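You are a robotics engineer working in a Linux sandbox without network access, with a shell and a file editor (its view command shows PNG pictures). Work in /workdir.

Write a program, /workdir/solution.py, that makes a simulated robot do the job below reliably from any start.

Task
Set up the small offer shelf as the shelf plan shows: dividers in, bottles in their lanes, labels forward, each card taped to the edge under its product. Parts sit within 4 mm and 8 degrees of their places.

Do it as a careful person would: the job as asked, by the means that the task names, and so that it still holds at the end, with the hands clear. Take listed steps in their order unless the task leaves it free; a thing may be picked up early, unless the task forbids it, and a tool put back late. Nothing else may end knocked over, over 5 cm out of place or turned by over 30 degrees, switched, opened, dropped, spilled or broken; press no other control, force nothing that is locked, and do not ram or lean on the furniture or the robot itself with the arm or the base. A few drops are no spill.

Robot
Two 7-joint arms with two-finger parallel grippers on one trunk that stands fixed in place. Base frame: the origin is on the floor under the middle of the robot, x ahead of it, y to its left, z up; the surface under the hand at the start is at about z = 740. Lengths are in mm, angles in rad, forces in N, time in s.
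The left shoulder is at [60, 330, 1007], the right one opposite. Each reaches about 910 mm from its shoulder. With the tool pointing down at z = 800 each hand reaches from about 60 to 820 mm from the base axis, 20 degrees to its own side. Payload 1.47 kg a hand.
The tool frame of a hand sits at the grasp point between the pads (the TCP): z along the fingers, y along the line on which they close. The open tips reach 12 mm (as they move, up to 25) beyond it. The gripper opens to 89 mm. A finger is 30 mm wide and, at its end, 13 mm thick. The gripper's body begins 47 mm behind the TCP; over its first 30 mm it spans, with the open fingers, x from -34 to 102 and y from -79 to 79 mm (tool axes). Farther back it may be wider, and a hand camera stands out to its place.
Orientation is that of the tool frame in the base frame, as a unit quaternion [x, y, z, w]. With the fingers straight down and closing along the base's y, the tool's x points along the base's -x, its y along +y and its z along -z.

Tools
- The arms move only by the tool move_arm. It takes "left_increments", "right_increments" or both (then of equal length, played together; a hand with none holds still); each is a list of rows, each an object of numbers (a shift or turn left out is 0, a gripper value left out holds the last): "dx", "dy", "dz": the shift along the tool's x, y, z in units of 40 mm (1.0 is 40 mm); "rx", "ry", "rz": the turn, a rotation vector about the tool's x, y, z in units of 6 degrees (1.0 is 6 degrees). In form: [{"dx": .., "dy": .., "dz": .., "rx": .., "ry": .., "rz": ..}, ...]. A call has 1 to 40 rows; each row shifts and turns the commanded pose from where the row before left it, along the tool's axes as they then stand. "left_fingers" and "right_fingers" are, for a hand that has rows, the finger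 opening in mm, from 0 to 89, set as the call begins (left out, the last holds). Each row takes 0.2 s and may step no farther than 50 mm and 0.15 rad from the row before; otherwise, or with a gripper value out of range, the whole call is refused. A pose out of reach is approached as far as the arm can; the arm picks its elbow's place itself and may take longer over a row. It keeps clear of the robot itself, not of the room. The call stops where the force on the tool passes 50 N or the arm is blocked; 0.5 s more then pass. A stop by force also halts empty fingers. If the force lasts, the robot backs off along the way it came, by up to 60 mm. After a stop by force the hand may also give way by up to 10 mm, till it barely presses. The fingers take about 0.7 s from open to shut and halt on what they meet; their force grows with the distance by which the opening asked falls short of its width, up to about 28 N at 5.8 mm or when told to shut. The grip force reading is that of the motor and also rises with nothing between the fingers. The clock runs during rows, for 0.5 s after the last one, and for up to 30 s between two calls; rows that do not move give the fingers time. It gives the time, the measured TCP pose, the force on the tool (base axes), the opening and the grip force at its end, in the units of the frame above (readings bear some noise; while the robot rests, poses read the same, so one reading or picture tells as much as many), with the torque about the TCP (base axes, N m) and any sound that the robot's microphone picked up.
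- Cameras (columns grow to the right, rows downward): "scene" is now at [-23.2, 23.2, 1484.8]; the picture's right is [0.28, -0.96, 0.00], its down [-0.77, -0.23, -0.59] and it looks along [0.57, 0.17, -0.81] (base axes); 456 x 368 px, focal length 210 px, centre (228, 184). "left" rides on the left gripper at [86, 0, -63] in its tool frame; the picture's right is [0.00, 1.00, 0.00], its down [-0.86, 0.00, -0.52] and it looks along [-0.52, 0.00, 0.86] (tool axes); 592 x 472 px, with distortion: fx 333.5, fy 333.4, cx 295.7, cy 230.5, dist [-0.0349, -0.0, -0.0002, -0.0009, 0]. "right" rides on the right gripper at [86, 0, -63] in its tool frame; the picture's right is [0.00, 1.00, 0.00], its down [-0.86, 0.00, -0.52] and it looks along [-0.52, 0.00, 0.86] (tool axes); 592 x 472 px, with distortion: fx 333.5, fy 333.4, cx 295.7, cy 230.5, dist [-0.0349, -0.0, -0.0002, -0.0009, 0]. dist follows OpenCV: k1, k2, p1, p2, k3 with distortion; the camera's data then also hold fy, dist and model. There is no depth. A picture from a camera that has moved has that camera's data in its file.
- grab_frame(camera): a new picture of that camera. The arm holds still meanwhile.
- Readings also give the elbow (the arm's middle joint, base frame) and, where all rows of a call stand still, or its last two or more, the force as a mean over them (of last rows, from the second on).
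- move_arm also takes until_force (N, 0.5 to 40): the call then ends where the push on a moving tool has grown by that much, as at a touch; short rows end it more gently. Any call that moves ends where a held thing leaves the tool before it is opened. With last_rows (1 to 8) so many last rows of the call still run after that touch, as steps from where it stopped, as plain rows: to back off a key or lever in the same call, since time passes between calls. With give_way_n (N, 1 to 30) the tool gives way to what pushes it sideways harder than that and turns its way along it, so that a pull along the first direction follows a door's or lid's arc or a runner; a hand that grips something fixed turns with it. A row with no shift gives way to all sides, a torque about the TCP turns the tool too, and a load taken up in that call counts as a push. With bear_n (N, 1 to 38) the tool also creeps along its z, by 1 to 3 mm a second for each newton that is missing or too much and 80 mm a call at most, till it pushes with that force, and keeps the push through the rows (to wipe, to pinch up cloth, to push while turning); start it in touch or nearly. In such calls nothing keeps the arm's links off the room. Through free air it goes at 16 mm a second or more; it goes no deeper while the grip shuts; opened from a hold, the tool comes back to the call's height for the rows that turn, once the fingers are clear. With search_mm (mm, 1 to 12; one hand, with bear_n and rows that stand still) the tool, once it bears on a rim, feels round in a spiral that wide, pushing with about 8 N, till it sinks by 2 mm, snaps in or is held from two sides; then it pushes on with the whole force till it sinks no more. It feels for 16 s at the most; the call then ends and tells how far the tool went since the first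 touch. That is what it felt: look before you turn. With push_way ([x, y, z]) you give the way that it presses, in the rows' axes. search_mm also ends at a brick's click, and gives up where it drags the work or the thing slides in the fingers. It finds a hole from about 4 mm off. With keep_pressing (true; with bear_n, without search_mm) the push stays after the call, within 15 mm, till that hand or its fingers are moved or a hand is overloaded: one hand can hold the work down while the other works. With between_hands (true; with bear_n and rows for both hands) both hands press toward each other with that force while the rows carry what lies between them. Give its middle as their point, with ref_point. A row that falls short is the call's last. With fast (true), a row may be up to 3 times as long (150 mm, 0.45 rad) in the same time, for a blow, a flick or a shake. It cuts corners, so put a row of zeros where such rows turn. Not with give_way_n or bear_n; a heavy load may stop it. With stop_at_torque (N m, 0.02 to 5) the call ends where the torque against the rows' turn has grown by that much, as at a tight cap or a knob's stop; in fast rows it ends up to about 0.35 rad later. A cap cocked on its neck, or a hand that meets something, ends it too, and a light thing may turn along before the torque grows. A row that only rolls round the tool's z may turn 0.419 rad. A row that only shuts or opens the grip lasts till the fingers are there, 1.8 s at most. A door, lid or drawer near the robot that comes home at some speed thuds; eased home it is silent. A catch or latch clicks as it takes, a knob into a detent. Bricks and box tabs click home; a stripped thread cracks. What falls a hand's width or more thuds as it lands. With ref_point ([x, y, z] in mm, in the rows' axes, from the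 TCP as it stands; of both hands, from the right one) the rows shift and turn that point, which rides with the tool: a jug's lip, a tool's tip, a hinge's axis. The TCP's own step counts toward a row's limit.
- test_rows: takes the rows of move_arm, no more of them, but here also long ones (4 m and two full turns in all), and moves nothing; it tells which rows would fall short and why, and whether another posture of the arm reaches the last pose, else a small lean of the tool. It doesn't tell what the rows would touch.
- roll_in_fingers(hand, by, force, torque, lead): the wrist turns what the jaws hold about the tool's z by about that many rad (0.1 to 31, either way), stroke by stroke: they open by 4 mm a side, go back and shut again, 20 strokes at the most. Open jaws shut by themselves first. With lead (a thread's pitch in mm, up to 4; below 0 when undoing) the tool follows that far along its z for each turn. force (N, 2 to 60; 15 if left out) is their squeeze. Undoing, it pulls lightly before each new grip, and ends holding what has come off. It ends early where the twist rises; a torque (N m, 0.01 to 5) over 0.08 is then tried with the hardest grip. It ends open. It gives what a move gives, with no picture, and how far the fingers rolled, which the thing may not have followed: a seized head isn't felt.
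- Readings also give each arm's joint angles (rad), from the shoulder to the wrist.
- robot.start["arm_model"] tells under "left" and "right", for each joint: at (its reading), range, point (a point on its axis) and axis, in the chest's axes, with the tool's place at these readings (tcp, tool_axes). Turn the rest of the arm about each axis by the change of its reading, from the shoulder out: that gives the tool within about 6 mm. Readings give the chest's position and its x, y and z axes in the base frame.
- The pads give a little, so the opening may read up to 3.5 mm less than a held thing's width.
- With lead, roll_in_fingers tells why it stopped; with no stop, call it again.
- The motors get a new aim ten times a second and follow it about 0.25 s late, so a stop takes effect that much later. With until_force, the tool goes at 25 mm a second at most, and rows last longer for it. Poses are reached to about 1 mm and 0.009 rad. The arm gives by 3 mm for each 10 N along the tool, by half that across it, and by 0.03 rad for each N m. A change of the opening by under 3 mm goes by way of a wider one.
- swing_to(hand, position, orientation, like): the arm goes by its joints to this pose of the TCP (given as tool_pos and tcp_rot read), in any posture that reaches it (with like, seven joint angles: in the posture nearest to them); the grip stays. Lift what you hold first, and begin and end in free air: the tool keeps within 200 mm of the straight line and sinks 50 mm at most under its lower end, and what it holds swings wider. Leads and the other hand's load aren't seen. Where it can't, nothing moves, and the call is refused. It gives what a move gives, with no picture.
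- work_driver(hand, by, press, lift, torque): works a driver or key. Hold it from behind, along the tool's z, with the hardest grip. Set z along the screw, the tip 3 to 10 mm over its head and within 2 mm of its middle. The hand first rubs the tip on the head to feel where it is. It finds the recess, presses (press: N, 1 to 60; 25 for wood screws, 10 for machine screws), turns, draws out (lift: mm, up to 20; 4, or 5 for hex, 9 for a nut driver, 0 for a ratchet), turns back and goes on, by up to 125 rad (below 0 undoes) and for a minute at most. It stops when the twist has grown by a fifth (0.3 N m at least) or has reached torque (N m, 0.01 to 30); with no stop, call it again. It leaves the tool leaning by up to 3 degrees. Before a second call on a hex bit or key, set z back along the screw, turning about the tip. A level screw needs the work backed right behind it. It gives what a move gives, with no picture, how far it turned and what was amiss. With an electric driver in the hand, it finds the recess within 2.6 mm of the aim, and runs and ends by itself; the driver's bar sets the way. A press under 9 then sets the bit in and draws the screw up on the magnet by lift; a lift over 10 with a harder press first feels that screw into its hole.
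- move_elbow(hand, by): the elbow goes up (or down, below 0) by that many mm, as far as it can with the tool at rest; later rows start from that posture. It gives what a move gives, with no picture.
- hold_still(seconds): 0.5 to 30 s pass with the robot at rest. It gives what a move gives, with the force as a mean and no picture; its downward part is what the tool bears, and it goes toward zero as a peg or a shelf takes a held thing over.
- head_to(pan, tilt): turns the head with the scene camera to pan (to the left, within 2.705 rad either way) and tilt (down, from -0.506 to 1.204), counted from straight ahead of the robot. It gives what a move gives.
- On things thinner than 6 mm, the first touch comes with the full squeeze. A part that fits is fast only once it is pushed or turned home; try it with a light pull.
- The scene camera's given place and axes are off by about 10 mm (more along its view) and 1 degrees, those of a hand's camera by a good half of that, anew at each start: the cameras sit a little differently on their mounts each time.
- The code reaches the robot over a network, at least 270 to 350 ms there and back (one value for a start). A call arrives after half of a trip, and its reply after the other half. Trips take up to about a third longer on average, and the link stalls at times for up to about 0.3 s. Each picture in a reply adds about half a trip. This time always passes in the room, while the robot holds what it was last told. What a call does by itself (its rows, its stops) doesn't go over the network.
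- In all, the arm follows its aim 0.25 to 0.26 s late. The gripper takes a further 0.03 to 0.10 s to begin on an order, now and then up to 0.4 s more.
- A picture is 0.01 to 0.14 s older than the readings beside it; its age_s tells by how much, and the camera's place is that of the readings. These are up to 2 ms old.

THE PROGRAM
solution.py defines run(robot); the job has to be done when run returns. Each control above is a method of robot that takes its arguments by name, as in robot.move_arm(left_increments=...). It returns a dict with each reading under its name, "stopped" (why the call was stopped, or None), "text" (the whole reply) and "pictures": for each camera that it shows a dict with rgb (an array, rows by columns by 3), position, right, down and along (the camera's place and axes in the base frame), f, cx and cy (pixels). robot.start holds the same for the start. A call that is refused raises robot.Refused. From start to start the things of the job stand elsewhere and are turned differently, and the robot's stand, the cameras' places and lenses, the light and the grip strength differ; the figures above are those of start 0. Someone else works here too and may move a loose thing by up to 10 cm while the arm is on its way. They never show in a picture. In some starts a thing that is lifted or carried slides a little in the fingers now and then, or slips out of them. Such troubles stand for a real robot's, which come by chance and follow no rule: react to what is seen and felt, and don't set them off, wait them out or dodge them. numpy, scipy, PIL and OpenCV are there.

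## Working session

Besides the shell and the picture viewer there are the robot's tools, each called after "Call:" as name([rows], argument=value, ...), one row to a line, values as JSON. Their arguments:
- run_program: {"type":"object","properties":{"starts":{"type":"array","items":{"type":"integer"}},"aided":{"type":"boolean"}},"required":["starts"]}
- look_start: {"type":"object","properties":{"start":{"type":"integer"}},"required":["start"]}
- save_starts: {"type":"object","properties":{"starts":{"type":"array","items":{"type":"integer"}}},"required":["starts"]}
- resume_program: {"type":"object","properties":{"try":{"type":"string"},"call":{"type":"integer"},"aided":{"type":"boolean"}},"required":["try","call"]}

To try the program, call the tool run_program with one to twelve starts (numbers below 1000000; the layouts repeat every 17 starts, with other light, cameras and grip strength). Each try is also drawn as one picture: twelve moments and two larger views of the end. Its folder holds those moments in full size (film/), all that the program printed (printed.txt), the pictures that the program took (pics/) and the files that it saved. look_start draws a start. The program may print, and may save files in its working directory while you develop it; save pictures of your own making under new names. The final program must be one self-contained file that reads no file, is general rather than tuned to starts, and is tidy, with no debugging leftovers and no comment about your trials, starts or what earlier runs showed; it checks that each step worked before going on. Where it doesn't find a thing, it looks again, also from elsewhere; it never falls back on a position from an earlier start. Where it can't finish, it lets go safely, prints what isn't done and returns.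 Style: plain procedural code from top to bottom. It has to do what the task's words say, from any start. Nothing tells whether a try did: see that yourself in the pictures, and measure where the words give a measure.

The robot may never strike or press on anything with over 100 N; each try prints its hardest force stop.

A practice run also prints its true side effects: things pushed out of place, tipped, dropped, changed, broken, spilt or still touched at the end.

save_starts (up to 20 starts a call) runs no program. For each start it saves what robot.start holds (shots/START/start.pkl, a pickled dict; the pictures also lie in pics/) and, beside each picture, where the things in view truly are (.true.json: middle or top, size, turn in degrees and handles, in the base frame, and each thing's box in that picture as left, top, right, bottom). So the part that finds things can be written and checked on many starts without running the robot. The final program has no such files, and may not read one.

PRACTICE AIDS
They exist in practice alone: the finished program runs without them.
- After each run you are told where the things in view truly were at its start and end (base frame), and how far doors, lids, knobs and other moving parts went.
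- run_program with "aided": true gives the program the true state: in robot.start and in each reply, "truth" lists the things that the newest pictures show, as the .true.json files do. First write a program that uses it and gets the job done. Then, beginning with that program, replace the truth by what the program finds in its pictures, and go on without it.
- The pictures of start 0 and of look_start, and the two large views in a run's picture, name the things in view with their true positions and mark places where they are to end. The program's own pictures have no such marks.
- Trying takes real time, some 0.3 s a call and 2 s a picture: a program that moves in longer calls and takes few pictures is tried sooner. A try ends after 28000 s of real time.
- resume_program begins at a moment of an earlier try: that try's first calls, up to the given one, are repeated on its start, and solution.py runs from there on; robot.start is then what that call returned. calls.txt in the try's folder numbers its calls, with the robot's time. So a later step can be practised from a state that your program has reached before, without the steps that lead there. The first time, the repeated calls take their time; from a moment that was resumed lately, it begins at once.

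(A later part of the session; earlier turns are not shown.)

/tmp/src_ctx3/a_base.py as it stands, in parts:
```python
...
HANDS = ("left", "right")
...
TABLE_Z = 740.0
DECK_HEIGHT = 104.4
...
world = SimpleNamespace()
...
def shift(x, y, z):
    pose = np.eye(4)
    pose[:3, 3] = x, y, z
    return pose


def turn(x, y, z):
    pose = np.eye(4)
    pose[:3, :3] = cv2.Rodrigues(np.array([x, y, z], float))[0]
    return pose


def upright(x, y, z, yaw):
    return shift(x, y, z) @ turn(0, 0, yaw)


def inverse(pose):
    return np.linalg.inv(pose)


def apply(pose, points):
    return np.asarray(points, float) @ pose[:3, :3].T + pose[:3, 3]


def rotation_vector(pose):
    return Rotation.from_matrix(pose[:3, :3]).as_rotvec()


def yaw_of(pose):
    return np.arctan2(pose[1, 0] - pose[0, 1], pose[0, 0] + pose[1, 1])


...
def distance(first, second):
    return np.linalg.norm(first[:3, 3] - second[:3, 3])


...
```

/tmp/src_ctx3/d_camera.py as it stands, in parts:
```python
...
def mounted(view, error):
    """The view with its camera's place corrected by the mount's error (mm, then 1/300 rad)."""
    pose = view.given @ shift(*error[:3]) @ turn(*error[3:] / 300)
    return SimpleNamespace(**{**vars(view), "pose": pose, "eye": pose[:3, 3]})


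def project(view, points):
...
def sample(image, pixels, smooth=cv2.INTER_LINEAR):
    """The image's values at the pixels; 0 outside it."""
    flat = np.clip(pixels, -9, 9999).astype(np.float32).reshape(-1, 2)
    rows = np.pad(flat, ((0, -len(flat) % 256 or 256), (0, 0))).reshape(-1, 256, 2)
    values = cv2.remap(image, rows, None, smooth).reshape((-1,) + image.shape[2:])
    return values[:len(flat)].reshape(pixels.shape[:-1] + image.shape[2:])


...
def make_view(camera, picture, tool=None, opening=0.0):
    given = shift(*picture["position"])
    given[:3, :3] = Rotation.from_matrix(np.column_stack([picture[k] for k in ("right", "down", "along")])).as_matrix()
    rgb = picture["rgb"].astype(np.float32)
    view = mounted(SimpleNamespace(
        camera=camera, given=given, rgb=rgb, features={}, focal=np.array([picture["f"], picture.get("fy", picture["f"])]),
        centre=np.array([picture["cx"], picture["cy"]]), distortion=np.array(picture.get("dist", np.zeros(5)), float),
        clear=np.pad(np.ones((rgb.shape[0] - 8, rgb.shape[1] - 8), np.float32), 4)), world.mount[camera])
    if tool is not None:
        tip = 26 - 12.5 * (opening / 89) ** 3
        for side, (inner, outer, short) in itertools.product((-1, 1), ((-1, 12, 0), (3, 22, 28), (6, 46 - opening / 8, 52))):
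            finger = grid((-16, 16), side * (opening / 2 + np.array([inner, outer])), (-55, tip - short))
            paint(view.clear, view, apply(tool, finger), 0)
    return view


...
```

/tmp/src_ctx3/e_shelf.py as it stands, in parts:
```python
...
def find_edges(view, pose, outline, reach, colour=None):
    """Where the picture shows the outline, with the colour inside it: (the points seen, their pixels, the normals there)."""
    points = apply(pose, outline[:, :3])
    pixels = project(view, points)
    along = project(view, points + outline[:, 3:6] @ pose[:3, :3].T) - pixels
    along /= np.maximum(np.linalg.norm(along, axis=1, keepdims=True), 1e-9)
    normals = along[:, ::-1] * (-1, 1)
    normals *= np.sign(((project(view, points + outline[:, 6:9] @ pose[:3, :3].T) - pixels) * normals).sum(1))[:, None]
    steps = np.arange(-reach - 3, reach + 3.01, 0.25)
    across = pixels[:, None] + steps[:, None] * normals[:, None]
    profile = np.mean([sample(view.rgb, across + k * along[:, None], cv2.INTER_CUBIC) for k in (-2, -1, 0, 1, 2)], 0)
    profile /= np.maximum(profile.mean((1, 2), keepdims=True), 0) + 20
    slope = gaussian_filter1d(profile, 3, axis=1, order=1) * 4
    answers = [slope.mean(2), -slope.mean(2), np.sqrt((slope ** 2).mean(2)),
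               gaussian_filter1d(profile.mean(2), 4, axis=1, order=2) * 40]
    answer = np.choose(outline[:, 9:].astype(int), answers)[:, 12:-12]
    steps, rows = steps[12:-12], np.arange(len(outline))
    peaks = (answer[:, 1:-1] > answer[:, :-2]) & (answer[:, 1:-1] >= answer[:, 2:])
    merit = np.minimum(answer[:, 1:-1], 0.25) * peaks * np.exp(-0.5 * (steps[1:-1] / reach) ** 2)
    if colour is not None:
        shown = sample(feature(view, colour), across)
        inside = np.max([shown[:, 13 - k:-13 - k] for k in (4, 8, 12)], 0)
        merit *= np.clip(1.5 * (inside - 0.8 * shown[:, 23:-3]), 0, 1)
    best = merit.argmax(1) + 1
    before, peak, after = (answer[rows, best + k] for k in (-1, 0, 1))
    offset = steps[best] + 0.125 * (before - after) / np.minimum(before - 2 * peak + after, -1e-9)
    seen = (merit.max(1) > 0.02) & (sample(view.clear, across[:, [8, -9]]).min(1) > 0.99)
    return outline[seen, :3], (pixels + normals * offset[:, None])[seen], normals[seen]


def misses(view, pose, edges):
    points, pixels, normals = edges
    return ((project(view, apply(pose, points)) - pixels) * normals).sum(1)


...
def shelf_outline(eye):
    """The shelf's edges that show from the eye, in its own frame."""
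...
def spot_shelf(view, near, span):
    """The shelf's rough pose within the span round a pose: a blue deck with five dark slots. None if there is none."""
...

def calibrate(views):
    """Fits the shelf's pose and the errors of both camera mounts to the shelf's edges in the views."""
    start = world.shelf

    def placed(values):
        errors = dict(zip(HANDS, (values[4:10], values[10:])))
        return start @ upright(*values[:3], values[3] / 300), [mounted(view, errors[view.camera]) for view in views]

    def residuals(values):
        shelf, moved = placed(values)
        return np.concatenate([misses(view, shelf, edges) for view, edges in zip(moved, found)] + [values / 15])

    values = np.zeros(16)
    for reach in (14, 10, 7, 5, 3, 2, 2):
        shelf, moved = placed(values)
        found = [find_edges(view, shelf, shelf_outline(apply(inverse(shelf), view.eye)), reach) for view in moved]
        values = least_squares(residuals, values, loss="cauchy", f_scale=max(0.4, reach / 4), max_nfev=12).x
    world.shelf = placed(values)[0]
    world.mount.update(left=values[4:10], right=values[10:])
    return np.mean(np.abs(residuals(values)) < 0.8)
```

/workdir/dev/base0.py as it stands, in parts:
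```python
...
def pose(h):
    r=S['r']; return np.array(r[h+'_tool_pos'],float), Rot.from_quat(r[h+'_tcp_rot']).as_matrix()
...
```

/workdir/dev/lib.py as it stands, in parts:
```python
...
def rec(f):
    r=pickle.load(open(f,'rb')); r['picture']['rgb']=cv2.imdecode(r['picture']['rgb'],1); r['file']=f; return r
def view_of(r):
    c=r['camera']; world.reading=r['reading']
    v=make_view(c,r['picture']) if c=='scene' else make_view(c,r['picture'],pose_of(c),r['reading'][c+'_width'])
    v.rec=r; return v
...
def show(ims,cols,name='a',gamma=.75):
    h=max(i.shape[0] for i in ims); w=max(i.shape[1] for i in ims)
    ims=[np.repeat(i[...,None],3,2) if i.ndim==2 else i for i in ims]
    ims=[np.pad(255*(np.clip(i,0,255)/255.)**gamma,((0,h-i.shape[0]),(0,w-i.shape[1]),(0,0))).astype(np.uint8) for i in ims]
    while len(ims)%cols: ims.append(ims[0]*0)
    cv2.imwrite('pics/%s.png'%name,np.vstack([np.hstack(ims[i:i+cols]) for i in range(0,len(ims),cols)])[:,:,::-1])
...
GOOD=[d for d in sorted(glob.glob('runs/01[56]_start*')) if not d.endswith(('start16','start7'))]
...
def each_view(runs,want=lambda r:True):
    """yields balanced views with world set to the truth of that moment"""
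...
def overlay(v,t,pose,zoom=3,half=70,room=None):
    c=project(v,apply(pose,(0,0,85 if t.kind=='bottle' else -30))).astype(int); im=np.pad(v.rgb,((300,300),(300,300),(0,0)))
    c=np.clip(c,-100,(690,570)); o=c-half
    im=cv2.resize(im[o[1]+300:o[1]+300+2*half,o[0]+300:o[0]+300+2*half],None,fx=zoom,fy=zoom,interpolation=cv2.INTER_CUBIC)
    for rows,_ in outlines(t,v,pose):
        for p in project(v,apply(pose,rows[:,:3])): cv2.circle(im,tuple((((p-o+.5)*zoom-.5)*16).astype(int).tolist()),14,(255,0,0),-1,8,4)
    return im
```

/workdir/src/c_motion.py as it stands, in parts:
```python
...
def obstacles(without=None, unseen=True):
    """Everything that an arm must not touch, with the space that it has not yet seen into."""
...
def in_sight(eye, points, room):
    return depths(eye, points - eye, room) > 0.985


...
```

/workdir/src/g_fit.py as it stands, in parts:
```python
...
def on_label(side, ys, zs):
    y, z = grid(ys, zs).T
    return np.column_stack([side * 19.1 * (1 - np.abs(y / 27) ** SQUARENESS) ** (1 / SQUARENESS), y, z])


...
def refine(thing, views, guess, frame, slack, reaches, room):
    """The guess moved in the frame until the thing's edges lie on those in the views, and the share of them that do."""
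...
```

```bash
cd /workdir && cat > dev/t_confirm.py <<'E'
exec(open('dev/lib.py').read())
np.set_printoptions(precision=2)
kind=sys.argv[1]; rng=np.random.default_rng(1)
R={}; ims=[]
def want(r):
    return r['camera']!='scene' and r['focus'] is not None and r['focus'].kind==kind and 'survey' not in r['tag'] and 'inspect_load' not in r['tag'] and r['load'][r['camera']] is None and r['tag'][1] in('take','move_thing','look_from','attempt') and 'look' not in r['tag']
for v in each_view(GOOD,want):
    f=v.rec['focus']; c=[t for t in world.things if t.kind==kind and t.product==f.product]
    if not c: continue
    t=min(c,key=lambda t:distance(t.pose,f.pose))
    if distance(t.pose,f.pose)>8: continue
    if kind=='bottle' and t.truth['tilt']: continue
    if kind=='card': t.pose[2,3]=810 if t.pose[2,3]<812 else t.pose[2,3]
    g=t.pose@upright(*rng.normal(size=2)*1.5,0,rng.normal()*(.08 if kind=='bottle' else .015))
    s,p=refine(t,[v],g,g,STANDING if kind=='bottle' else LEANING,(10,6,4,3,2),obstacles(t))
    e=inverse(t.pose)@p; top=apply(e,(0,0,143))-(0,0,143) if kind=='bottle' else e[:3,3]
    row=[s,*top,*np.degrees(rotation_vector(e))]; R.setdefault(v.rec['tag'][1],[]).append(row)
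    if np.linalg.norm(top)>2.6 or abs(row[6])>4 or s<.3:
        print(v.rec['file'][5:],v.rec['tag'][1],np.array(row))
        if len(ims)<12: ims.append(overlay(v,t,p,1.5,110))
for k,r in R.items():
    r=np.array(r); print(k,len(r),'mean',r.mean(0),'sd',r.std(0),'min share %.2f'%r[:,0].min())
if ims: show(ims,4,kind)
E
export OMP_NUM_THREADS=1 OPENBLAS_NUM_THREADS=1; (python3 dev/t_confirm.py bottle > /tmp/o1 &  python3 dev/t_confirm.py divider > /tmp/o2; python3 dev/t_confirm.py card > /tmp/o3; wait; tail -n 22 /tmp/o1 /tmp/o2 /tmp/o3)
```

```text
==> /tmp/o1 <==
016_start3/v050.pkl take [ 0.22 -0.17 -0.46 -0.02  0.   -0.    0.32]
016_start3/v053.pkl move_thing [ 0.63  0.93  0.64  0.05  0.   -0.    9.6 ]
016_start3/v055.pkl take [ 0.22 -0.36 -0.21 -0.01  0.01  0.01  0.02]
016_start3/v068.pkl take [ 0.28  1.    0.22 -0.04 -0.01 -0.01 -0.69]
016_start5/v045.pkl take [ 0.38 -0.06  0.16  0.04 -0.   -0.   19.14]
016_start5/v048.pkl move_thing [ 0.72  1.02 -0.03  0.01  0.04  0.01  4.93]
016_start6/v045.pkl take [ 0.54  0.06  0.5   0.05 -0.03 -0.01 -5.28]
016_start6/v048.pkl move_thing [ 0.6   0.37  0.34 -0.    0.    0.01  9.16]
016_start8/v043.pkl look_from [ 0.26  1.36 -0.01 -0.01 -0.   -0.    0.31]
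016_start8/v057.pkl move_thing [ 0.48 -0.39 -0.53  0.04  0.02 -0.01 -6.35]
016_start8/v058.pkl look_from [ 0.13  0.73 -0.26  0.02 -0.01  0.   -9.79]
016_start8/v061.pkl attempt [ 0.19 -0.23  0.74 -0.09 -0.   -0.01 -1.05]
016_start9/v044.pkl look_from [ 0.2   0.55 -0.65  0.01 -0.01  0.    0.3 ]
016_start9/v048.pkl move_thing [ 0.63 -0.44  0.1  -0.02 -0.    0.    5.53]
016_start9/v055.pkl take [ 0.28  0.16  0.66 -0.02  0.01 -0.   -1.35]
016_start9/v062.pkl look_from [ 0.14 -0.29 -0.85  0.01  0.   -0.   -0.08]
016_start9/v067.pkl look_from [ 0.27 -1.21 -1.02 -0.02 -0.   -0.   -0.23]
016_start9/v068.pkl take [ 0.29 -0.81 -0.23 -0.06 -0.   -0.01 -3.53]
look_from 95 mean [ 0.55 -0.03 -0.01 -0.01  0.    0.   -0.01] sd [0.2  0.74 0.6  0.07 0.03 0.02 1.86] min share 0.09
take 97 mean [ 0.48 -0.09  0.14 -0.03 -0.    0.01  0.2 ] sd [0.17 0.55 0.53 0.07 0.02 0.02 3.  ] min share 0.11
move_thing 94 mean [ 0.68 -0.01 -0.03  0.06 -0.01 -0.01  0.37] sd [0.11 0.64 0.66 0.05 0.03 0.02 2.63] min share 0.32
attempt 2 mean [ 0.4  -0.25  0.35 -0.04 -0.01 -0.   -0.84] sd [0.2  0.02 0.39 0.06 0.01 0.01 0.21] min share 0.19

==> /tmp/o2 <==
015_start1/v022.pkl move_thing [ 0.87 -0.25  2.61  0.02  0.    0.14  0.1 ]
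015_start4/v014.pkl take [ 0.87 -0.22 -3.3  -0.08  0.01 -0.13  0.16]
015_start4/v022.pkl move_thing [ 0.35  1.75  3.47  0.01  0.01  0.92 -3.85]
016_start10/v030.pkl take [ 0.92  1.26  2.29  0.04 -0.   -0.04  0.08]
016_start2/v017.pkl move_thing [ 0.19  4.79  2.3  -0.   -0.   -0.04 -3.1 ]
take 61 mean [0.9  0.22 0.42 0.   0.   0.05 0.01] sd [0.05 0.67 0.94 0.03 0.   0.54 0.27] min share 0.70
move_thing 58 mean [ 0.87  0.18  0.98  0.02  0.    0.17 -0.01] sd [0.12 1.08 0.84 0.02 0.   0.57 0.69] min share 0.19

==> /tmp/o3 <==
016_start14/v097.pkl move_thing [ 0.76  0.59 -6.97 -0.   -0.    0.62 -0.17]
016_start2/v082.pkl take [ 0.77  0.46 -4.   -0.   -0.   -0.38  0.25]
016_start2/v089.pkl take [ 0.81  0.06 -9.02  0.    0.   -2.19 -0.34]
016_start2/v093.pkl move_thing [ 0.79 -0.49  6.63 -0.   -0.   -0.47  0.15]
016_start2/v096.pkl take [ 0.81  0.2   6.31  0.   -0.01 -0.6  -0.22]
016_start2/v100.pkl move_thing [ 0.73  0.28 -9.54  0.   -0.   -1.44 -0.09]
016_start3/v078.pkl take [ 0.9  -0.08 23.58  0.01 -0.   -1.98 -0.02]
016_start3/v082.pkl move_thing [  0.75   1.09 -11.06  -0.    -0.    -0.05   0.03]
016_start5/v084.pkl look_from [ 0.2   0.06 -5.93  0.   -0.    0.01  0.19]
016_start6/v075.pkl take [ 0.87 -1.28 -3.89  0.    0.   -0.99 -0.19]
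016_start6/v079.pkl move_thing [ 0.72  0.38  6.32 -0.   -0.   -0.83 -0.51]
016_start6/v082.pkl take [  0.88  -1.06 -21.06  -0.     0.    -0.79  -0.14]
016_start6/v086.pkl move_thing [ 0.63  0.35  4.45  0.    0.   -2.35  0.4 ]
016_start6/v089.pkl take [ 0.84 -1.   -2.43  0.    0.   -1.93 -0.02]
016_start6/v093.pkl move_thing [ 0.8  -0.52 -6.82  0.   -0.01 -0.87  0.3 ]
016_start8/v081.pkl take [ 0.82 -0.86  2.76  0.   -0.01 -0.99  0.13]
016_start8/v085.pkl move_thing [ 0.83 -0.55 -3.61  0.   -0.   -1.12  0.04]
016_start8/v090.pkl take [ 0.74 -1.47  3.29 -0.    0.   -0.73 -0.2 ]
look_from 31 mean [ 0.66 -0.97 -0.13 -0.06 -0.   -1.48 -0.09] sd [0.09 0.66 1.26 0.03 0.01 0.9  0.27] min share 0.20
take 29 mean [ 0.82 -0.35  0.03  0.   -0.   -0.75 -0.11] sd [0.08 0.74 7.13 0.   0.01 1.02 0.6 ] min share 0.61
move_thing 26 mean [ 0.75  0.63 -0.34 -0.   -0.   -0.31 -0.  ] sd [0.07 0.76 8.92 0.   0.01 1.05 0.32] min share 0.55
attempt 26 mean [ 0.47 -0.33  0.23 -0.    0.   -0.33 -0.18] sd [0.09 0.59 0.97 0.03 0.01 0.59 0.64] min share 0.35
```

View /workdir/pics/bottle.png

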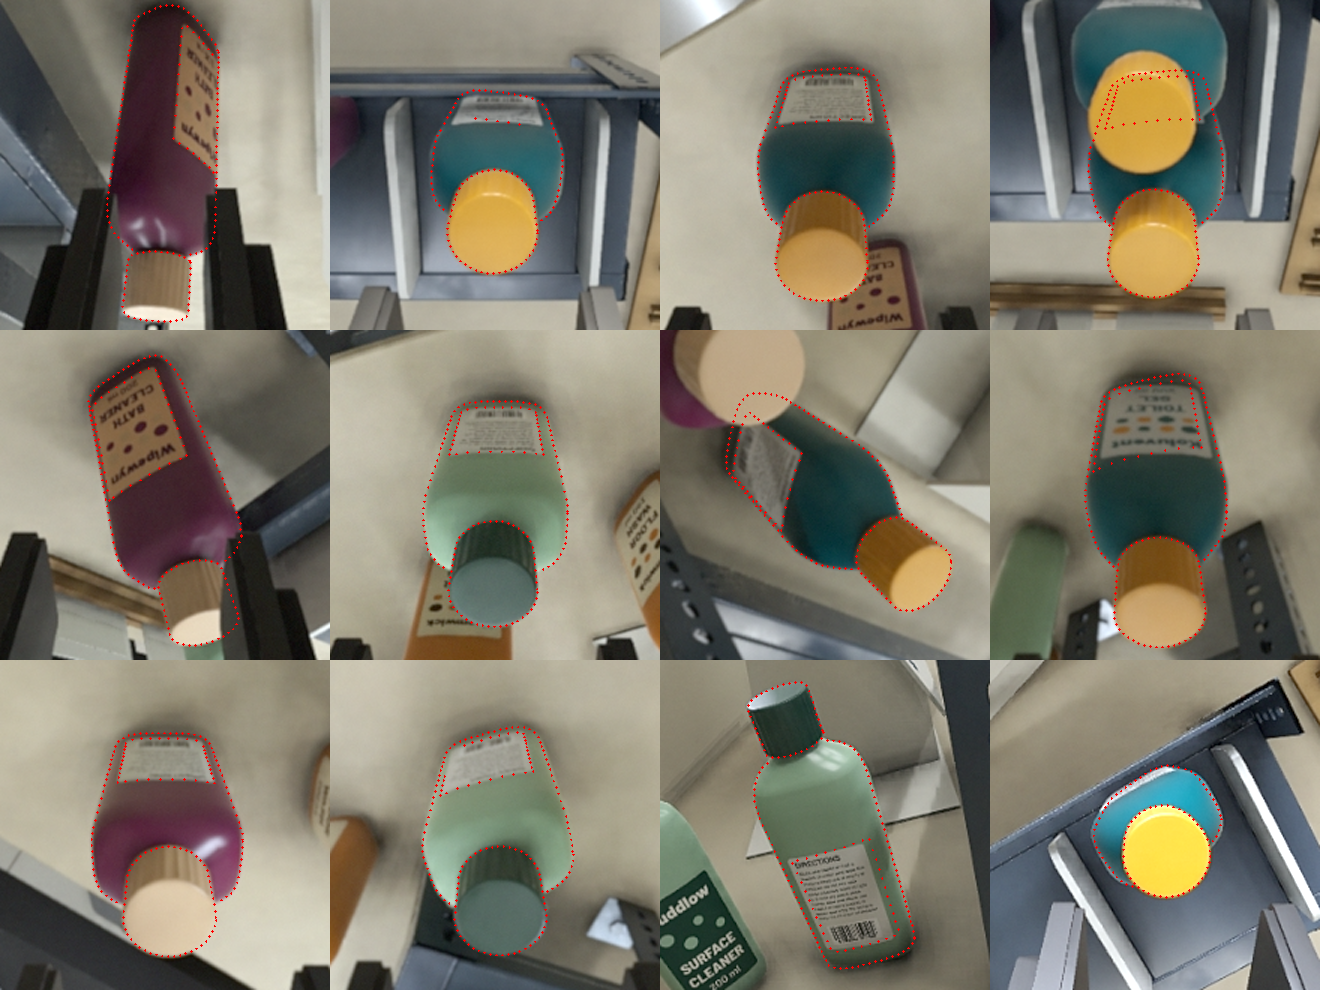

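```bash
head -14 /tmp/o1
```

```text
015_start0/v029.pkl look_from [ 0.28  0.1   0.83  0.01 -0.   -0.   -0.35]
015_start0/v036.pkl move_thing [ 0.56  0.19 -0.25  0.06 -0.03 -0.01 -7.52]
015_start0/v038.pkl take [ 0.15  0.06 -0.39 -0.    0.    0.    4.21]
015_start0/v040.pkl move_thing [ 0.59  0.13 -0.17  0.05  0.03 -0.    5.5 ]
015_start0/v041.pkl look_from [0.26 0.23 0.73 0.03 0.   0.   0.6 ]
015_start0/v050.pkl take [ 0.27  0.16 -0.4  -0.06 -0.   -0.    0.05]
015_start1/v029.pkl look_from [ 0.26 -0.64  0.8  -0.01 -0.    0.    0.04]
015_start1/v034.pkl take [ 0.11  0.28 -0.38  0.01  0.    0.01 13.53]
015_start1/v038.pkl take [ 0.28 -0.04 -0.16 -0.02  0.01 -0.02 -0.29]
015_start1/v050.pkl take [ 0.29  0.23  1.05 -0.01  0.   -0.01  0.07]
015_start4/v029.pkl look_from [ 0.18 -0.33 -0.1   0.02 -0.01  0.    9.56]
015_start4/v040.pkl move_thing [ 0.61  0.6  -0.29  0.03 -0.02  0.    5.08]
015_start4/v042.pkl take [ 0.4   0.43 -0.33  0.06  0.    0.    4.44]
016_start10/v034.pkl look_from [ 0.28  0.39  0.15  0.01 -0.02  0.01  4.12]
```

```bash
cd /workdir && python3 - <<'E'
s=open('src/e_shelf.py').read()
s=s.replace("merit *= np.clip(1.5 * (inside - 0.8 * shown[:, 23:-3]), 0, 1)","merit *= np.clip(0.35 + inside - 0.8 * shown[:, 23:-3], 0.1, 1)").replace("merit.max(1) > 0.02)","merit.max(1) > 0.012)")
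open('src/e_shelf.py','w').write(s)
s=open('dev/t_confirm.py').read()
s=s.replace("    s,p=refine(t,[v],g,g,STANDING if kind=='bottle' else LEANING,(10,6,4,3,2),obstacles(t))",
"""    gs=[g@turn(0,0,a) for a in ((-.2,0,.2) if kind=='bottle' else (0,))]
    s,p=max((refine(t,[v],g,g,STANDING if kind=='bottle' else LEANING,(10,6,4,3,2,2),obstacles(t)) for g in gs),key=lambda x:x[0])""")
open('dev/t_confirm.py','w').write(s)
E
cat > /tmp/t.py <<'E'
exec(open('dev/lib.py').read())
np.set_printoptions(precision=2)
R={}
for v in each_view(GOOD,lambda r:r['camera']!='scene' and ('look_at_face' in r['tag'] or 'survey' in r['tag'] and r['file'][-7:-4] in('006','007'))):
    for t in world.things:
        if t.kind!='bottle' or t.truth['tilt']: continue
        room=obstacles(t); eye=apply(inverse(t.pose),v.eye)-(0,0,60); side=1 if eye[0]>0 else -1
        facing=abs(eye[0])/np.linalg.norm(eye)
        P=apply(t.pose,on_label(side,np.arange(-14,14.1,1),np.arange(51,68,1)))
        px=project(v,P)
        if facing<.3 or np.linalg.norm(eye)>400 or sample(v.clear,px).min()<1 or in_sight(v.eye,P,room).mean()<1: continue
        c=sample(v.rgb,px).reshape(29,17,3); c=cv2.GaussianBlur(c,(0,0),1.5)
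        m=c.reshape(-1,3); R.setdefault((t.product,side),[]).append((np.linalg.norm(m.std(0))/m.mean(), facing))
for k in sorted(R):
    r=np.array(R[k]); print(k,len(r),np.percentile(r[:,0],[0,5,50,95,100]))
E
export OMP_NUM_THREADS=1 OPENBLAS_NUM_THREADS=1; (python3 dev/t_confirm.py bottle > /tmp/o1 &  python3 /tmp/t.py > /tmp/o2; wait; tail -n 22 /tmp/o1 /tmp/o2)
```

```text
==> /tmp/o1 <==
016_start10/v048.pkl move_thing [ 0.84  1.18  1.33  0.15 -0.03  0.   10.28]
016_start14/v052.pkl move_thing [ 0.85 -0.33 -0.96  0.07  0.02 -0.    4.72]
016_start2/v046.pkl move_thing [ 0.8  -0.29  1.34  0.11  0.   -0.01 18.86]
016_start3/v053.pkl move_thing [ 0.83  0.95  0.58  0.06 -0.02 -0.   11.21]
016_start5/v040.pkl take [ 0.78 -0.23 -0.27  0.01 -0.06  0.07  4.24]
016_start5/v043.pkl move_thing [ 0.75  1.24  0.35  0.07 -0.02 -0.03 -7.04]
016_start5/v059.pkl look_from [ 0.72 -3.06  2.66 -0.01  0.01  0.02  0.88]
look_from 95 mean [ 0.84 -0.03  0.05 -0.02  0.   -0.    0.15] sd [0.06 0.72 0.58 0.09 0.03 0.02 0.57] min share 0.67
take 97 mean [ 0.84 -0.12  0.13 -0.04 -0.01  0.03  0.11] sd [0.06 0.57 0.52 0.09 0.04 0.05 0.81] min share 0.65
move_thing 94 mean [ 0.82  0.   -0.01  0.09 -0.01 -0.01  0.26] sd [0.06 0.64 0.65 0.06 0.03 0.03 2.92] min share 0.61
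attempt 2 mean [ 0.73 -0.45  0.29 -0.08 -0.01  0.05 -0.78] sd [0.13 0.17 0.33 0.1  0.04 0.02 0.28] min share 0.59

==> /tmp/o2 <==
('bath cleaner', -1) 29 [0.17 0.2  0.33 0.39 0.54]
('bath cleaner', 1) 12 [0.04 0.04 0.08 0.17 0.18]
('floor wash', -1) 38 [0.14 0.24 0.42 0.51 0.6 ]
('floor wash', 1) 19 [0.04 0.04 0.06 0.15 0.15]
('surface cleaner', -1) 40 [0.42 0.5  0.87 0.99 1.43]
('surface cleaner', 1) 12 [0.04 0.04 0.06 0.33 0.58]
('toilet gel', -1) 25 [0.15 0.25 0.42 0.47 0.48]
('toilet gel', 1) 9 [0.04 0.05 0.06 0.21 0.21]
```

```bash
cd /workdir && cat > /tmp/t.py <<'E'
exec(open('dev/lib.py').read())
np.set_printoptions(precision=2)
R={}; ims=[]
for v in each_view(GOOD,lambda r:r['camera']!='scene' and 'survey' not in r['tag'] and (r['focus'].kind=='bottle' or 'look' in r['tag']) and r['load'][r['camera']] is None):
    for t in world.things:
        if t.kind!='bottle' or t.truth['tilt']: continue
        room=obstacles(t); eye=apply(inverse(t.pose),v.eye)-(0,0,60); side=1 if eye[0]>0 else -1
        facing=abs(eye[0])/np.linalg.norm(eye)
        P=apply(t.pose,on_label(side,np.arange(-14,14.1,1),np.arange(51,68,1)))
        px=project(v,P)
        if facing<.3 or np.linalg.norm(eye)>340 or sample(v.clear,px).min()<1 or in_sight(v.eye,P,room).mean()<1: continue
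        c=sample(v.rgb,px).reshape(29,17,3); c=cv2.GaussianBlur(c,(0,0),1.2)
        m=c.reshape(-1,3); ch=m/m.mean(1,keepdims=True)
        x=(np.linalg.norm(m.std(0))/m.mean(),np.linalg.norm(ch.std(0)),np.mean(np.ptp(ch,axis=1)),facing)
        R.setdefault((t.product,side),[]).append(x)
        if (x[1]>.04)==(side>0): print(v.rec['file'],t.product,side,np.array(x)); ims.append(overlay(v,t,t.pose,1.5,90))
for k in sorted(R):
    r=np.array(R[k]); print(k,len(r),*[np.percentile(r[:,i],[0,10,50,90,100]) for i in range(3)])
if ims: show(ims[:15],5)
E
export OMP_NUM_THREADS=1 OPENBLAS_NUM_THREADS=1; python3 /tmp/t.py | tail -30
```

```text
runs/015_start1/v033.pkl surface cleaner -1 [0.51 0.03 0.3  0.43]
runs/016_start14/v044.pkl surface cleaner -1 [0.46 0.03 0.23 0.33]
runs/016_start5/v040.pkl bath cleaner -1 [0.17 0.03 0.56 0.31]
runs/016_start5/v045.pkl surface cleaner -1 [0.61 0.02 0.27 0.44]
runs/016_start6/v050.pkl bath cleaner -1 [0.34 0.03 0.54 0.31]
('bath cleaner', -1) 37 [0.17 0.27 0.37 0.43 0.45] [0.03 0.05 0.1  0.14 0.17] [0.5  0.53 0.62 0.81 0.89]
('bath cleaner', 1) 42 [0.03 0.05 0.11 0.36 0.61] [0.   0.   0.01 0.02 0.03] [0.01 0.02 0.07 0.16 0.17]
('floor wash', -1) 47 [0.18 0.25 0.45 0.52 0.56] [0.05 0.08 0.16 0.2  0.21] [0.28 0.38 0.47 0.59 0.72]
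('floor wash', 1) 51 [0.03 0.05 0.08 0.33 0.58] [0.   0.   0.01 0.01 0.02] [0.02 0.03 0.05 0.14 0.21]
('surface cleaner', -1) 43 [0.46 0.64 0.96 1.03 1.1 ] [0.02 0.06 0.12 0.16 0.2 ] [0.23 0.31 0.52 0.64 0.72]
('surface cleaner', 1) 43 [0.03 0.04 0.07 0.45 0.59] [0.   0.   0.01 0.01 0.03] [0.01 0.03 0.06 0.16 0.19]
('toilet gel', -1) 33 [0.25 0.34 0.45 0.52 0.54] [0.12 0.17 0.27 0.34 0.36] [0.14 0.2  0.29 0.37 0.38]
('toilet gel', 1) 33 [0.03 0.06 0.12 0.36 0.66] [0.   0.   0.01 0.01 0.03] [0.02 0.02 0.04 0.18 0.21]
```

```bash
cd /workdir && cat > dev/t_cal.py <<'E'
exec(open('dev/lib.py').read())
np.set_printoptions(precision=1)
ims=[]
for d in sys.argv[1:] or sorted(glob.glob('runs/01[56]_start*')):
    fs=sorted(glob.glob(d+'/v*.pkl')); world.mount={k:np.zeros(6) for k in ('left','right','scene')}; world.things=[]; world.plan=None
    vs=[view_of(rec(f)) for f in fs[:11]]
    s0=spot_shelf(vs[0],shift(520, 0, TABLE_Z + DECK_HEIGHT), (270, 24)); s1=spot_shelf(vs[1],s0,(75,4)); s2=spot_shelf(vs[7],s0,(75,4))
    world.shelf=s1; sh=calibrate([vs[i] for i in (1,2,3,4,7,8,9,10)])
    print(d[9:],*[np.append(s[:3,3],np.degrees(yaw_of(s))) for s in (s0,s1,s2,world.shelf)],'%.2f'%sh,world.mount['left'],world.mount['right'])
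    if sys.argv[1:]:
        for i in (1,2,3,4,7,8,9,10):
            v=mounted(vs[i],world.mount[vs[i].camera]); im=np.ascontiguousarray(v.rgb*200/np.percentile(v.rgb,90))
            for p in project(v,apply(world.shelf,shelf_outline(apply(inverse(world.shelf),v.eye))[:,:3])): cv2.circle(im,tuple(np.clip(p,-99,999).astype(int).tolist()),2,(255,0,0),-1)
            ims.append(cv2.resize(im,None,fx=.66,fy=.66,interpolation=cv2.INTER_AREA))
if ims: show(ims,4)
E
export OMP_NUM_THREADS=1 OPENBLAS_NUM_THREADS=1; python3 dev/t_cal.py runs/016_start16 runs/016_start7
```

```text
start16 [514.   87.  844.4   0. ] [541.   84.  844.4   0. ] [523.   87.  844.4   0. ] [543.   92.2 822.3  -0.5] 0.66 [-4.  14.8  9.  10.  -1.3  0.9] [-11.4  14.1  12.5  15.2   9.9  -2.2]
start7 [508.  -66.  844.4   0. ] [541.6 -49.2 844.4  -2. ] [517.  -54.  844.4   0. ] [541.9 -58.3 841.5   0.1] 0.80 [  4.8   2.8 -12.8   1.9  -4.   -2.4] [ 0.6 -0.1  6.1  2.4  2.8  1.8]
```

View /workdir/pics/a.png

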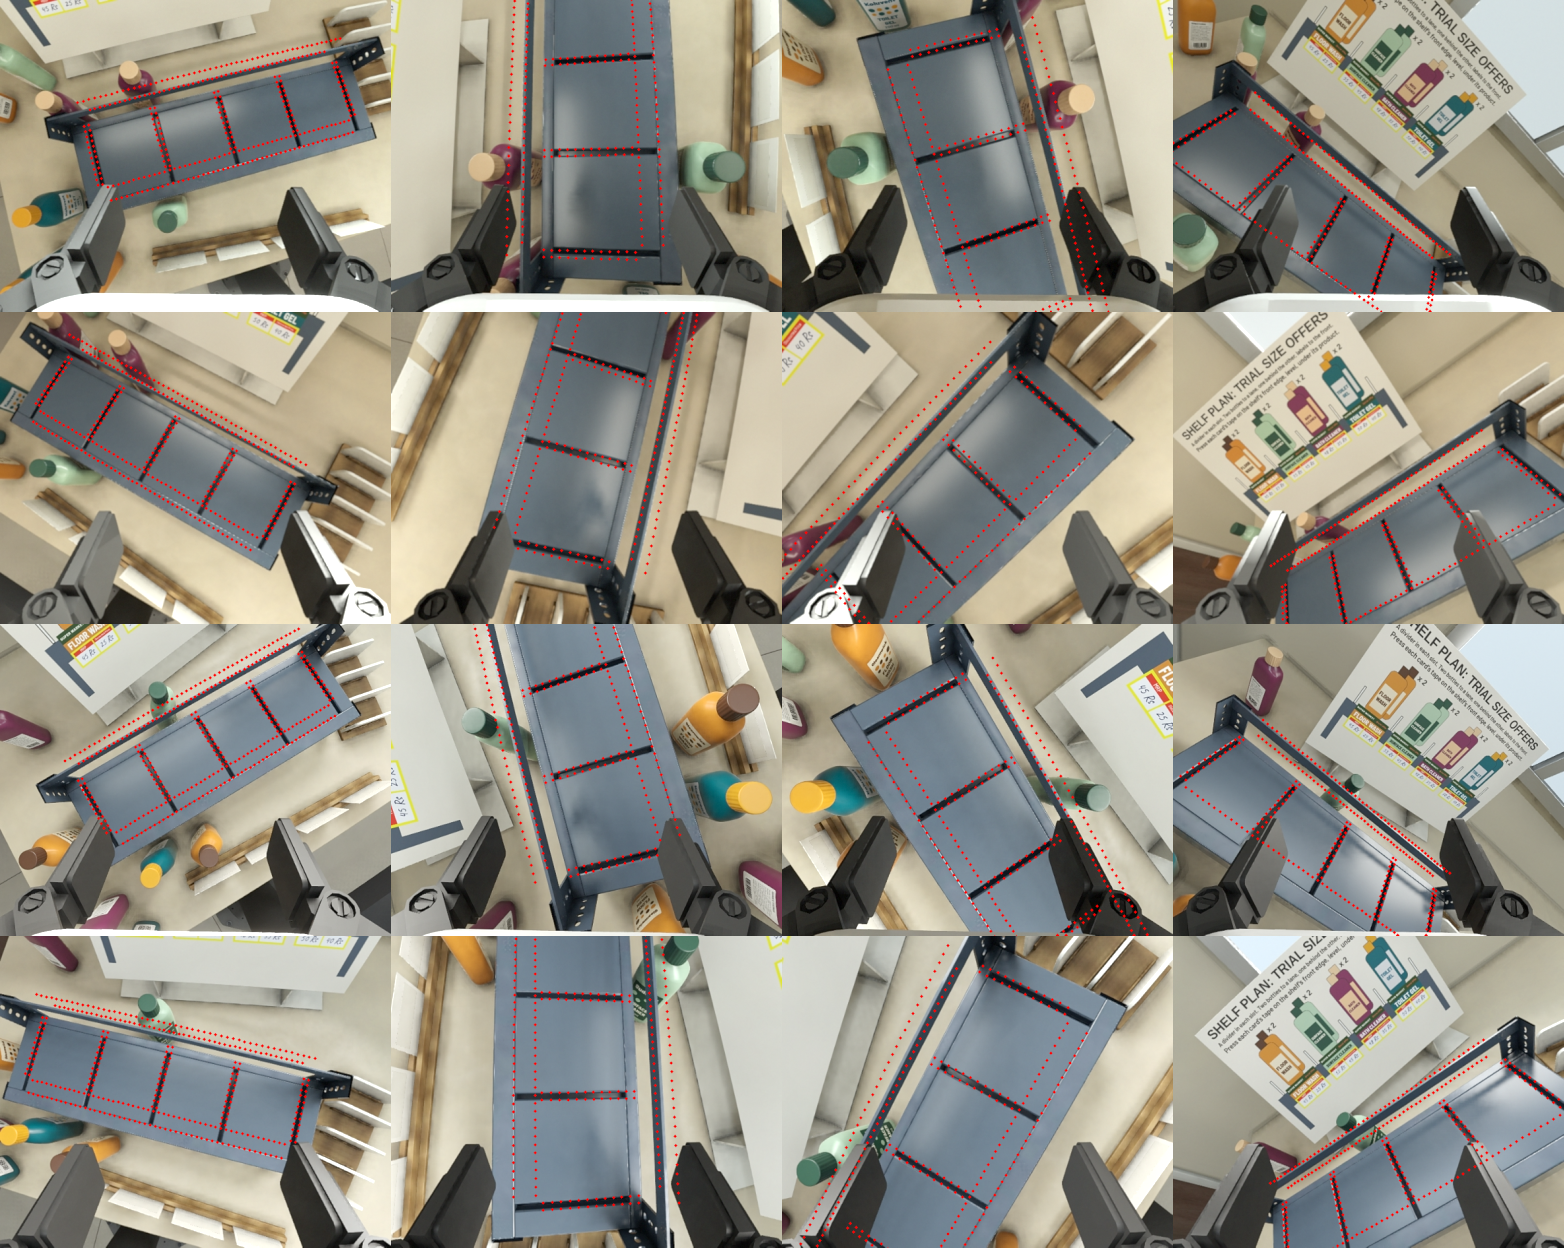

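```bash
cd /workdir && python3 - <<'E'
s=open('src/e_shelf.py').read()
a=s.index('def calibrate(')
s=s[:a]+'''def fit_shelf(views, start):
    """Fits the shelf's pose and the errors of both camera mounts: (share of its edges seen, pose, errors)."""
    def placed(values):
        errors = dict(zip(HANDS, (values[4:10], values[10:])))
        return start @ upright(*values[:3], values[3] / 300), [mounted(view, errors[view.camera]) for view in views]

    def residuals(values):
        shelf, moved = placed(values)
        return np.concatenate([misses(view, shelf, edges) for view, edges in zip(moved, found)] + [values / slack])

    values, slack = np.zeros(16), np.array([15, 15, 3] + [15] * 13)
    for reach in (14, 10, 7, 5, 3, 2, 2):
        shelf, moved = placed(values)
        shown = [visible(view, shelf, shelf_outline(apply(inverse(shelf), view.eye))) for view in moved]
        found = [find_edges(view, shelf, outline, reach) for view, outline in zip(moved, shown)]
        values = least_squares(residuals, values, loss="cauchy", f_scale=max(0.4, reach / 4), max_nfev=12).x
    return np.sum(np.abs(residuals(values)) < 0.8) / (sum(map(len, shown)) + 50), placed(values)[0], values[4:]


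def calibrate(views):
    """Sets the shelf's pose and the errors of the camera mounts from the views. False if they do not agree on them."""
    fits = [fit_shelf(views, world.shelf @ shift(x, 0, 0)) for x in (0, -12, -24, 12)]
    world.dbg = [round(f[0], 2) for f in fits]
    share, shelf, errors = max(fits, key=lambda each: each[0])
    if share < 0.62:
        return False
    world.shelf = shelf
    world.mount.update(left=errors[:6], right=errors[6:])
    return True


'''
s=s.replace('''def misses(''','''def visible(view, pose, outline, room=None):
    points = apply(pose, outline[:, :3])
    shown = sample(view.clear, project(view, points)) > 0.99
    return outline[shown if room is None else shown & in_sight(view.eye, points, room)]


def misses(''')
open('src/e_shelf.py','w').write(s)
s=open('src/d_camera.py').read()
s=s.replace("    if tool is not None:\n","    if tool is not None:\n        view.clear[-40:] = 0\n")
s=s.replace("rows = np.pad(flat, ((0, -len(flat) % 256 or 256), (0, 0))).reshape(-1, 256, 2)","rows = np.pad(flat, ((0, -len(flat) % 256 or 256), (0, 0))).reshape(-1, 256, 2)")
open('src/d_camera.py','w').write(s)
s=open('dev/t_cal.py').read()
s=s.replace("'%.2f'%sh,","world.dbg,").replace("for s in (s0,s1,s2,world.shelf)","for s in (s0,s1,world.shelf)")
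open('dev/t_cal.py','w').write(s)
E
export OMP_NUM_THREADS=1 OPENBLAS_NUM_THREADS=1; time python3 dev/t_cal.py | sed 's/np.float64//g'
```

```text
start0 [486.  145.3 844.4  -2. ] [477.2 148.6 844.4  -2. ] [471.3 140.8 844.2   0.1] [(0.85), (0.85), (0.33), (0.43)] [ 5.  -3.  -0.3 -0.5  0.1 -0.2] [-1.9  0.8 -0.8  1.2  4.  -0.1]
start1 [417.9   2.4 844.4   2. ] [420.9 -12.6 844.4   0. ] [419.8  -8.4 844.6  -0. ] [(0.7), (0.7), (0.35), (0.29)] [-4.2  1.7  1.9  0.6 -0.5 -0.5] [ 3.3  0.7 -5.6  0.8  0.9  3.2]
start4 [580.  -15.  844.4   0. ] [568.  -12.  844.4   0. ] [570.7  -9.2 844.4  -0. ] [(0.78), (0.39), (0.37), (0.78)] [-4.1 -5.  -7.1 -2.8 -1.6  0.5] [-9.5  5.9 -3.7  0.9  1.9 -2.2]
start10 [ 454.  -171.   844.4    0. ] [ 469.  -141.   844.4    0. ] [ 471.2 -157.8  844.5    0.2] [(0.81), (0.31), (0.21), (0.76)] [  7.7 -10.8  -1.1   2.8   1.6  -4.2] [-0.8  1.8 -1.1 -4.9 -0.1  0.4]
start11 [415.   84.  844.4   0. ] [427.   90.  844.4   0. ] [419.8  91.7 844.    0. ] [(0.8), (0.8), (0.36), (0.45)] [-1.8  6.9 -0.3  0.8  1.4 -1.3] [-1.5 -1.3 -7.8  1.8 -1.4 -4.2]
start13 [424.   99.  844.4   0. ] [430.   98.8 844.4  -2. ] [420.4  90.3 844.4  -0.1] [(0.76), (0.76), (0.25), (0.45)] [  1.4  -3.7 -13.    0.9  -1.7  -1.7] [-6.4  2.5 11.4 -1.8  2.5  0.8]
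start14 [ 457.  -120.   844.4    0. ] [ 469.  -102.   844.4    0. ] [ 470.7 -108.5  844.3   -0.1] [(0.82), (0.41), (0.37), (0.82)] [ 1.4 -3.2 -8.2  1.1  1.7 -0.5] [-2.7 -3.5 -0.2 -3.1 -0.7 -1.2]
start16 [514.   87.  844.4   0. ] [541.   84.  844.4   0. ] [520.1  91.6 844.2   0. ] [(0.33), (0.76), (0.76), (0.26)] [ -3.8   5.7 -17.7   0.3  -0.4  -3.5] [-4.3 -0.5 -9.3 -0.8  0.8 -0. ]
start2 [ 562.  -180.   844.4    0. ] [ 514.  -159.   844.4    0. ] [ 520.3 -157.7  844.2    0. ] [(0.8), (0.38), (0.4), (0.8)] [-3.7 -3.   6.   2.5 -0.4 -2. ] [-4.3 -1.3 -0.4 -4.3  1.7  0.6]
start3 [433.   84.  844.4   0. ] [427.   99.  844.4   0. ] [421.2  91.8 843.8   0.2] [(0.84), (0.84), (0.36), (0.42)] [ 5.   4.4  3.6  2.   1.2 -1.6] [-2.1 -3.6  1.  -5.  -0.5 -3.4]
start5 [424.  -51.  844.4   0. ] [430.  -60.  844.4   0. ] [421.1 -58.3 844.1   0. ] [(0.8), (0.8), (0.33), (0.36)] [ 0.5  4.1 -3.7 -1.8  1.2  2.9] [-0.6  4.7  5.9 -0.6 -0.8  3.2]
start6 [454.   12.  844.4   0. ] [478.   -9.  844.4   0. ] [470.1  -8.  843.9   0.1] [(0.83), (0.83), (0.31), (0.47)] [ 2.5  4.7  2.5 -0.7 -0.2 -0.7] [-3.4 -4.2 -9.  -0.3  2.7  2.7]
start7 [508.  -66.  844.4   0. ] [541.6 -49.2 844.4  -2. ] [520.8 -58.3 844.    0.1] [(0.48), (0.82), (0.82), (0.3)] [  4.    2.3 -15.8   1.2  -3.2  -3.1] [ 0.7 -1.   3.6  1.4  2.5  1.5]
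start8 [535.3 -95.5 844.4   2. ] [ 520.3 -113.5  844.4    0. ] [ 520.  -108.7  844.3   -0. ] [(0.77), (0.46), (0.38), (0.77)] [-4.1 -1.5  0.6 -2.8  0.9  3.5] [-0.8  2.3  7.4 -0.6 -3.4  2.8]
start9 [433.  -15.  844.4   0. ] [415.   -3.  844.4   0. ] [419.9  -8.6 844.2   0. ] [(0.77), (0.34), (0.35), (0.77)] [-1.8 -4.3 -2.2  1.9  1.5 -3. ] [ 0.7  2.   4.7  1.7  0.3 -0.2]
real	2m10.770s
user	2m4.408s
sys	0m3.717s
```

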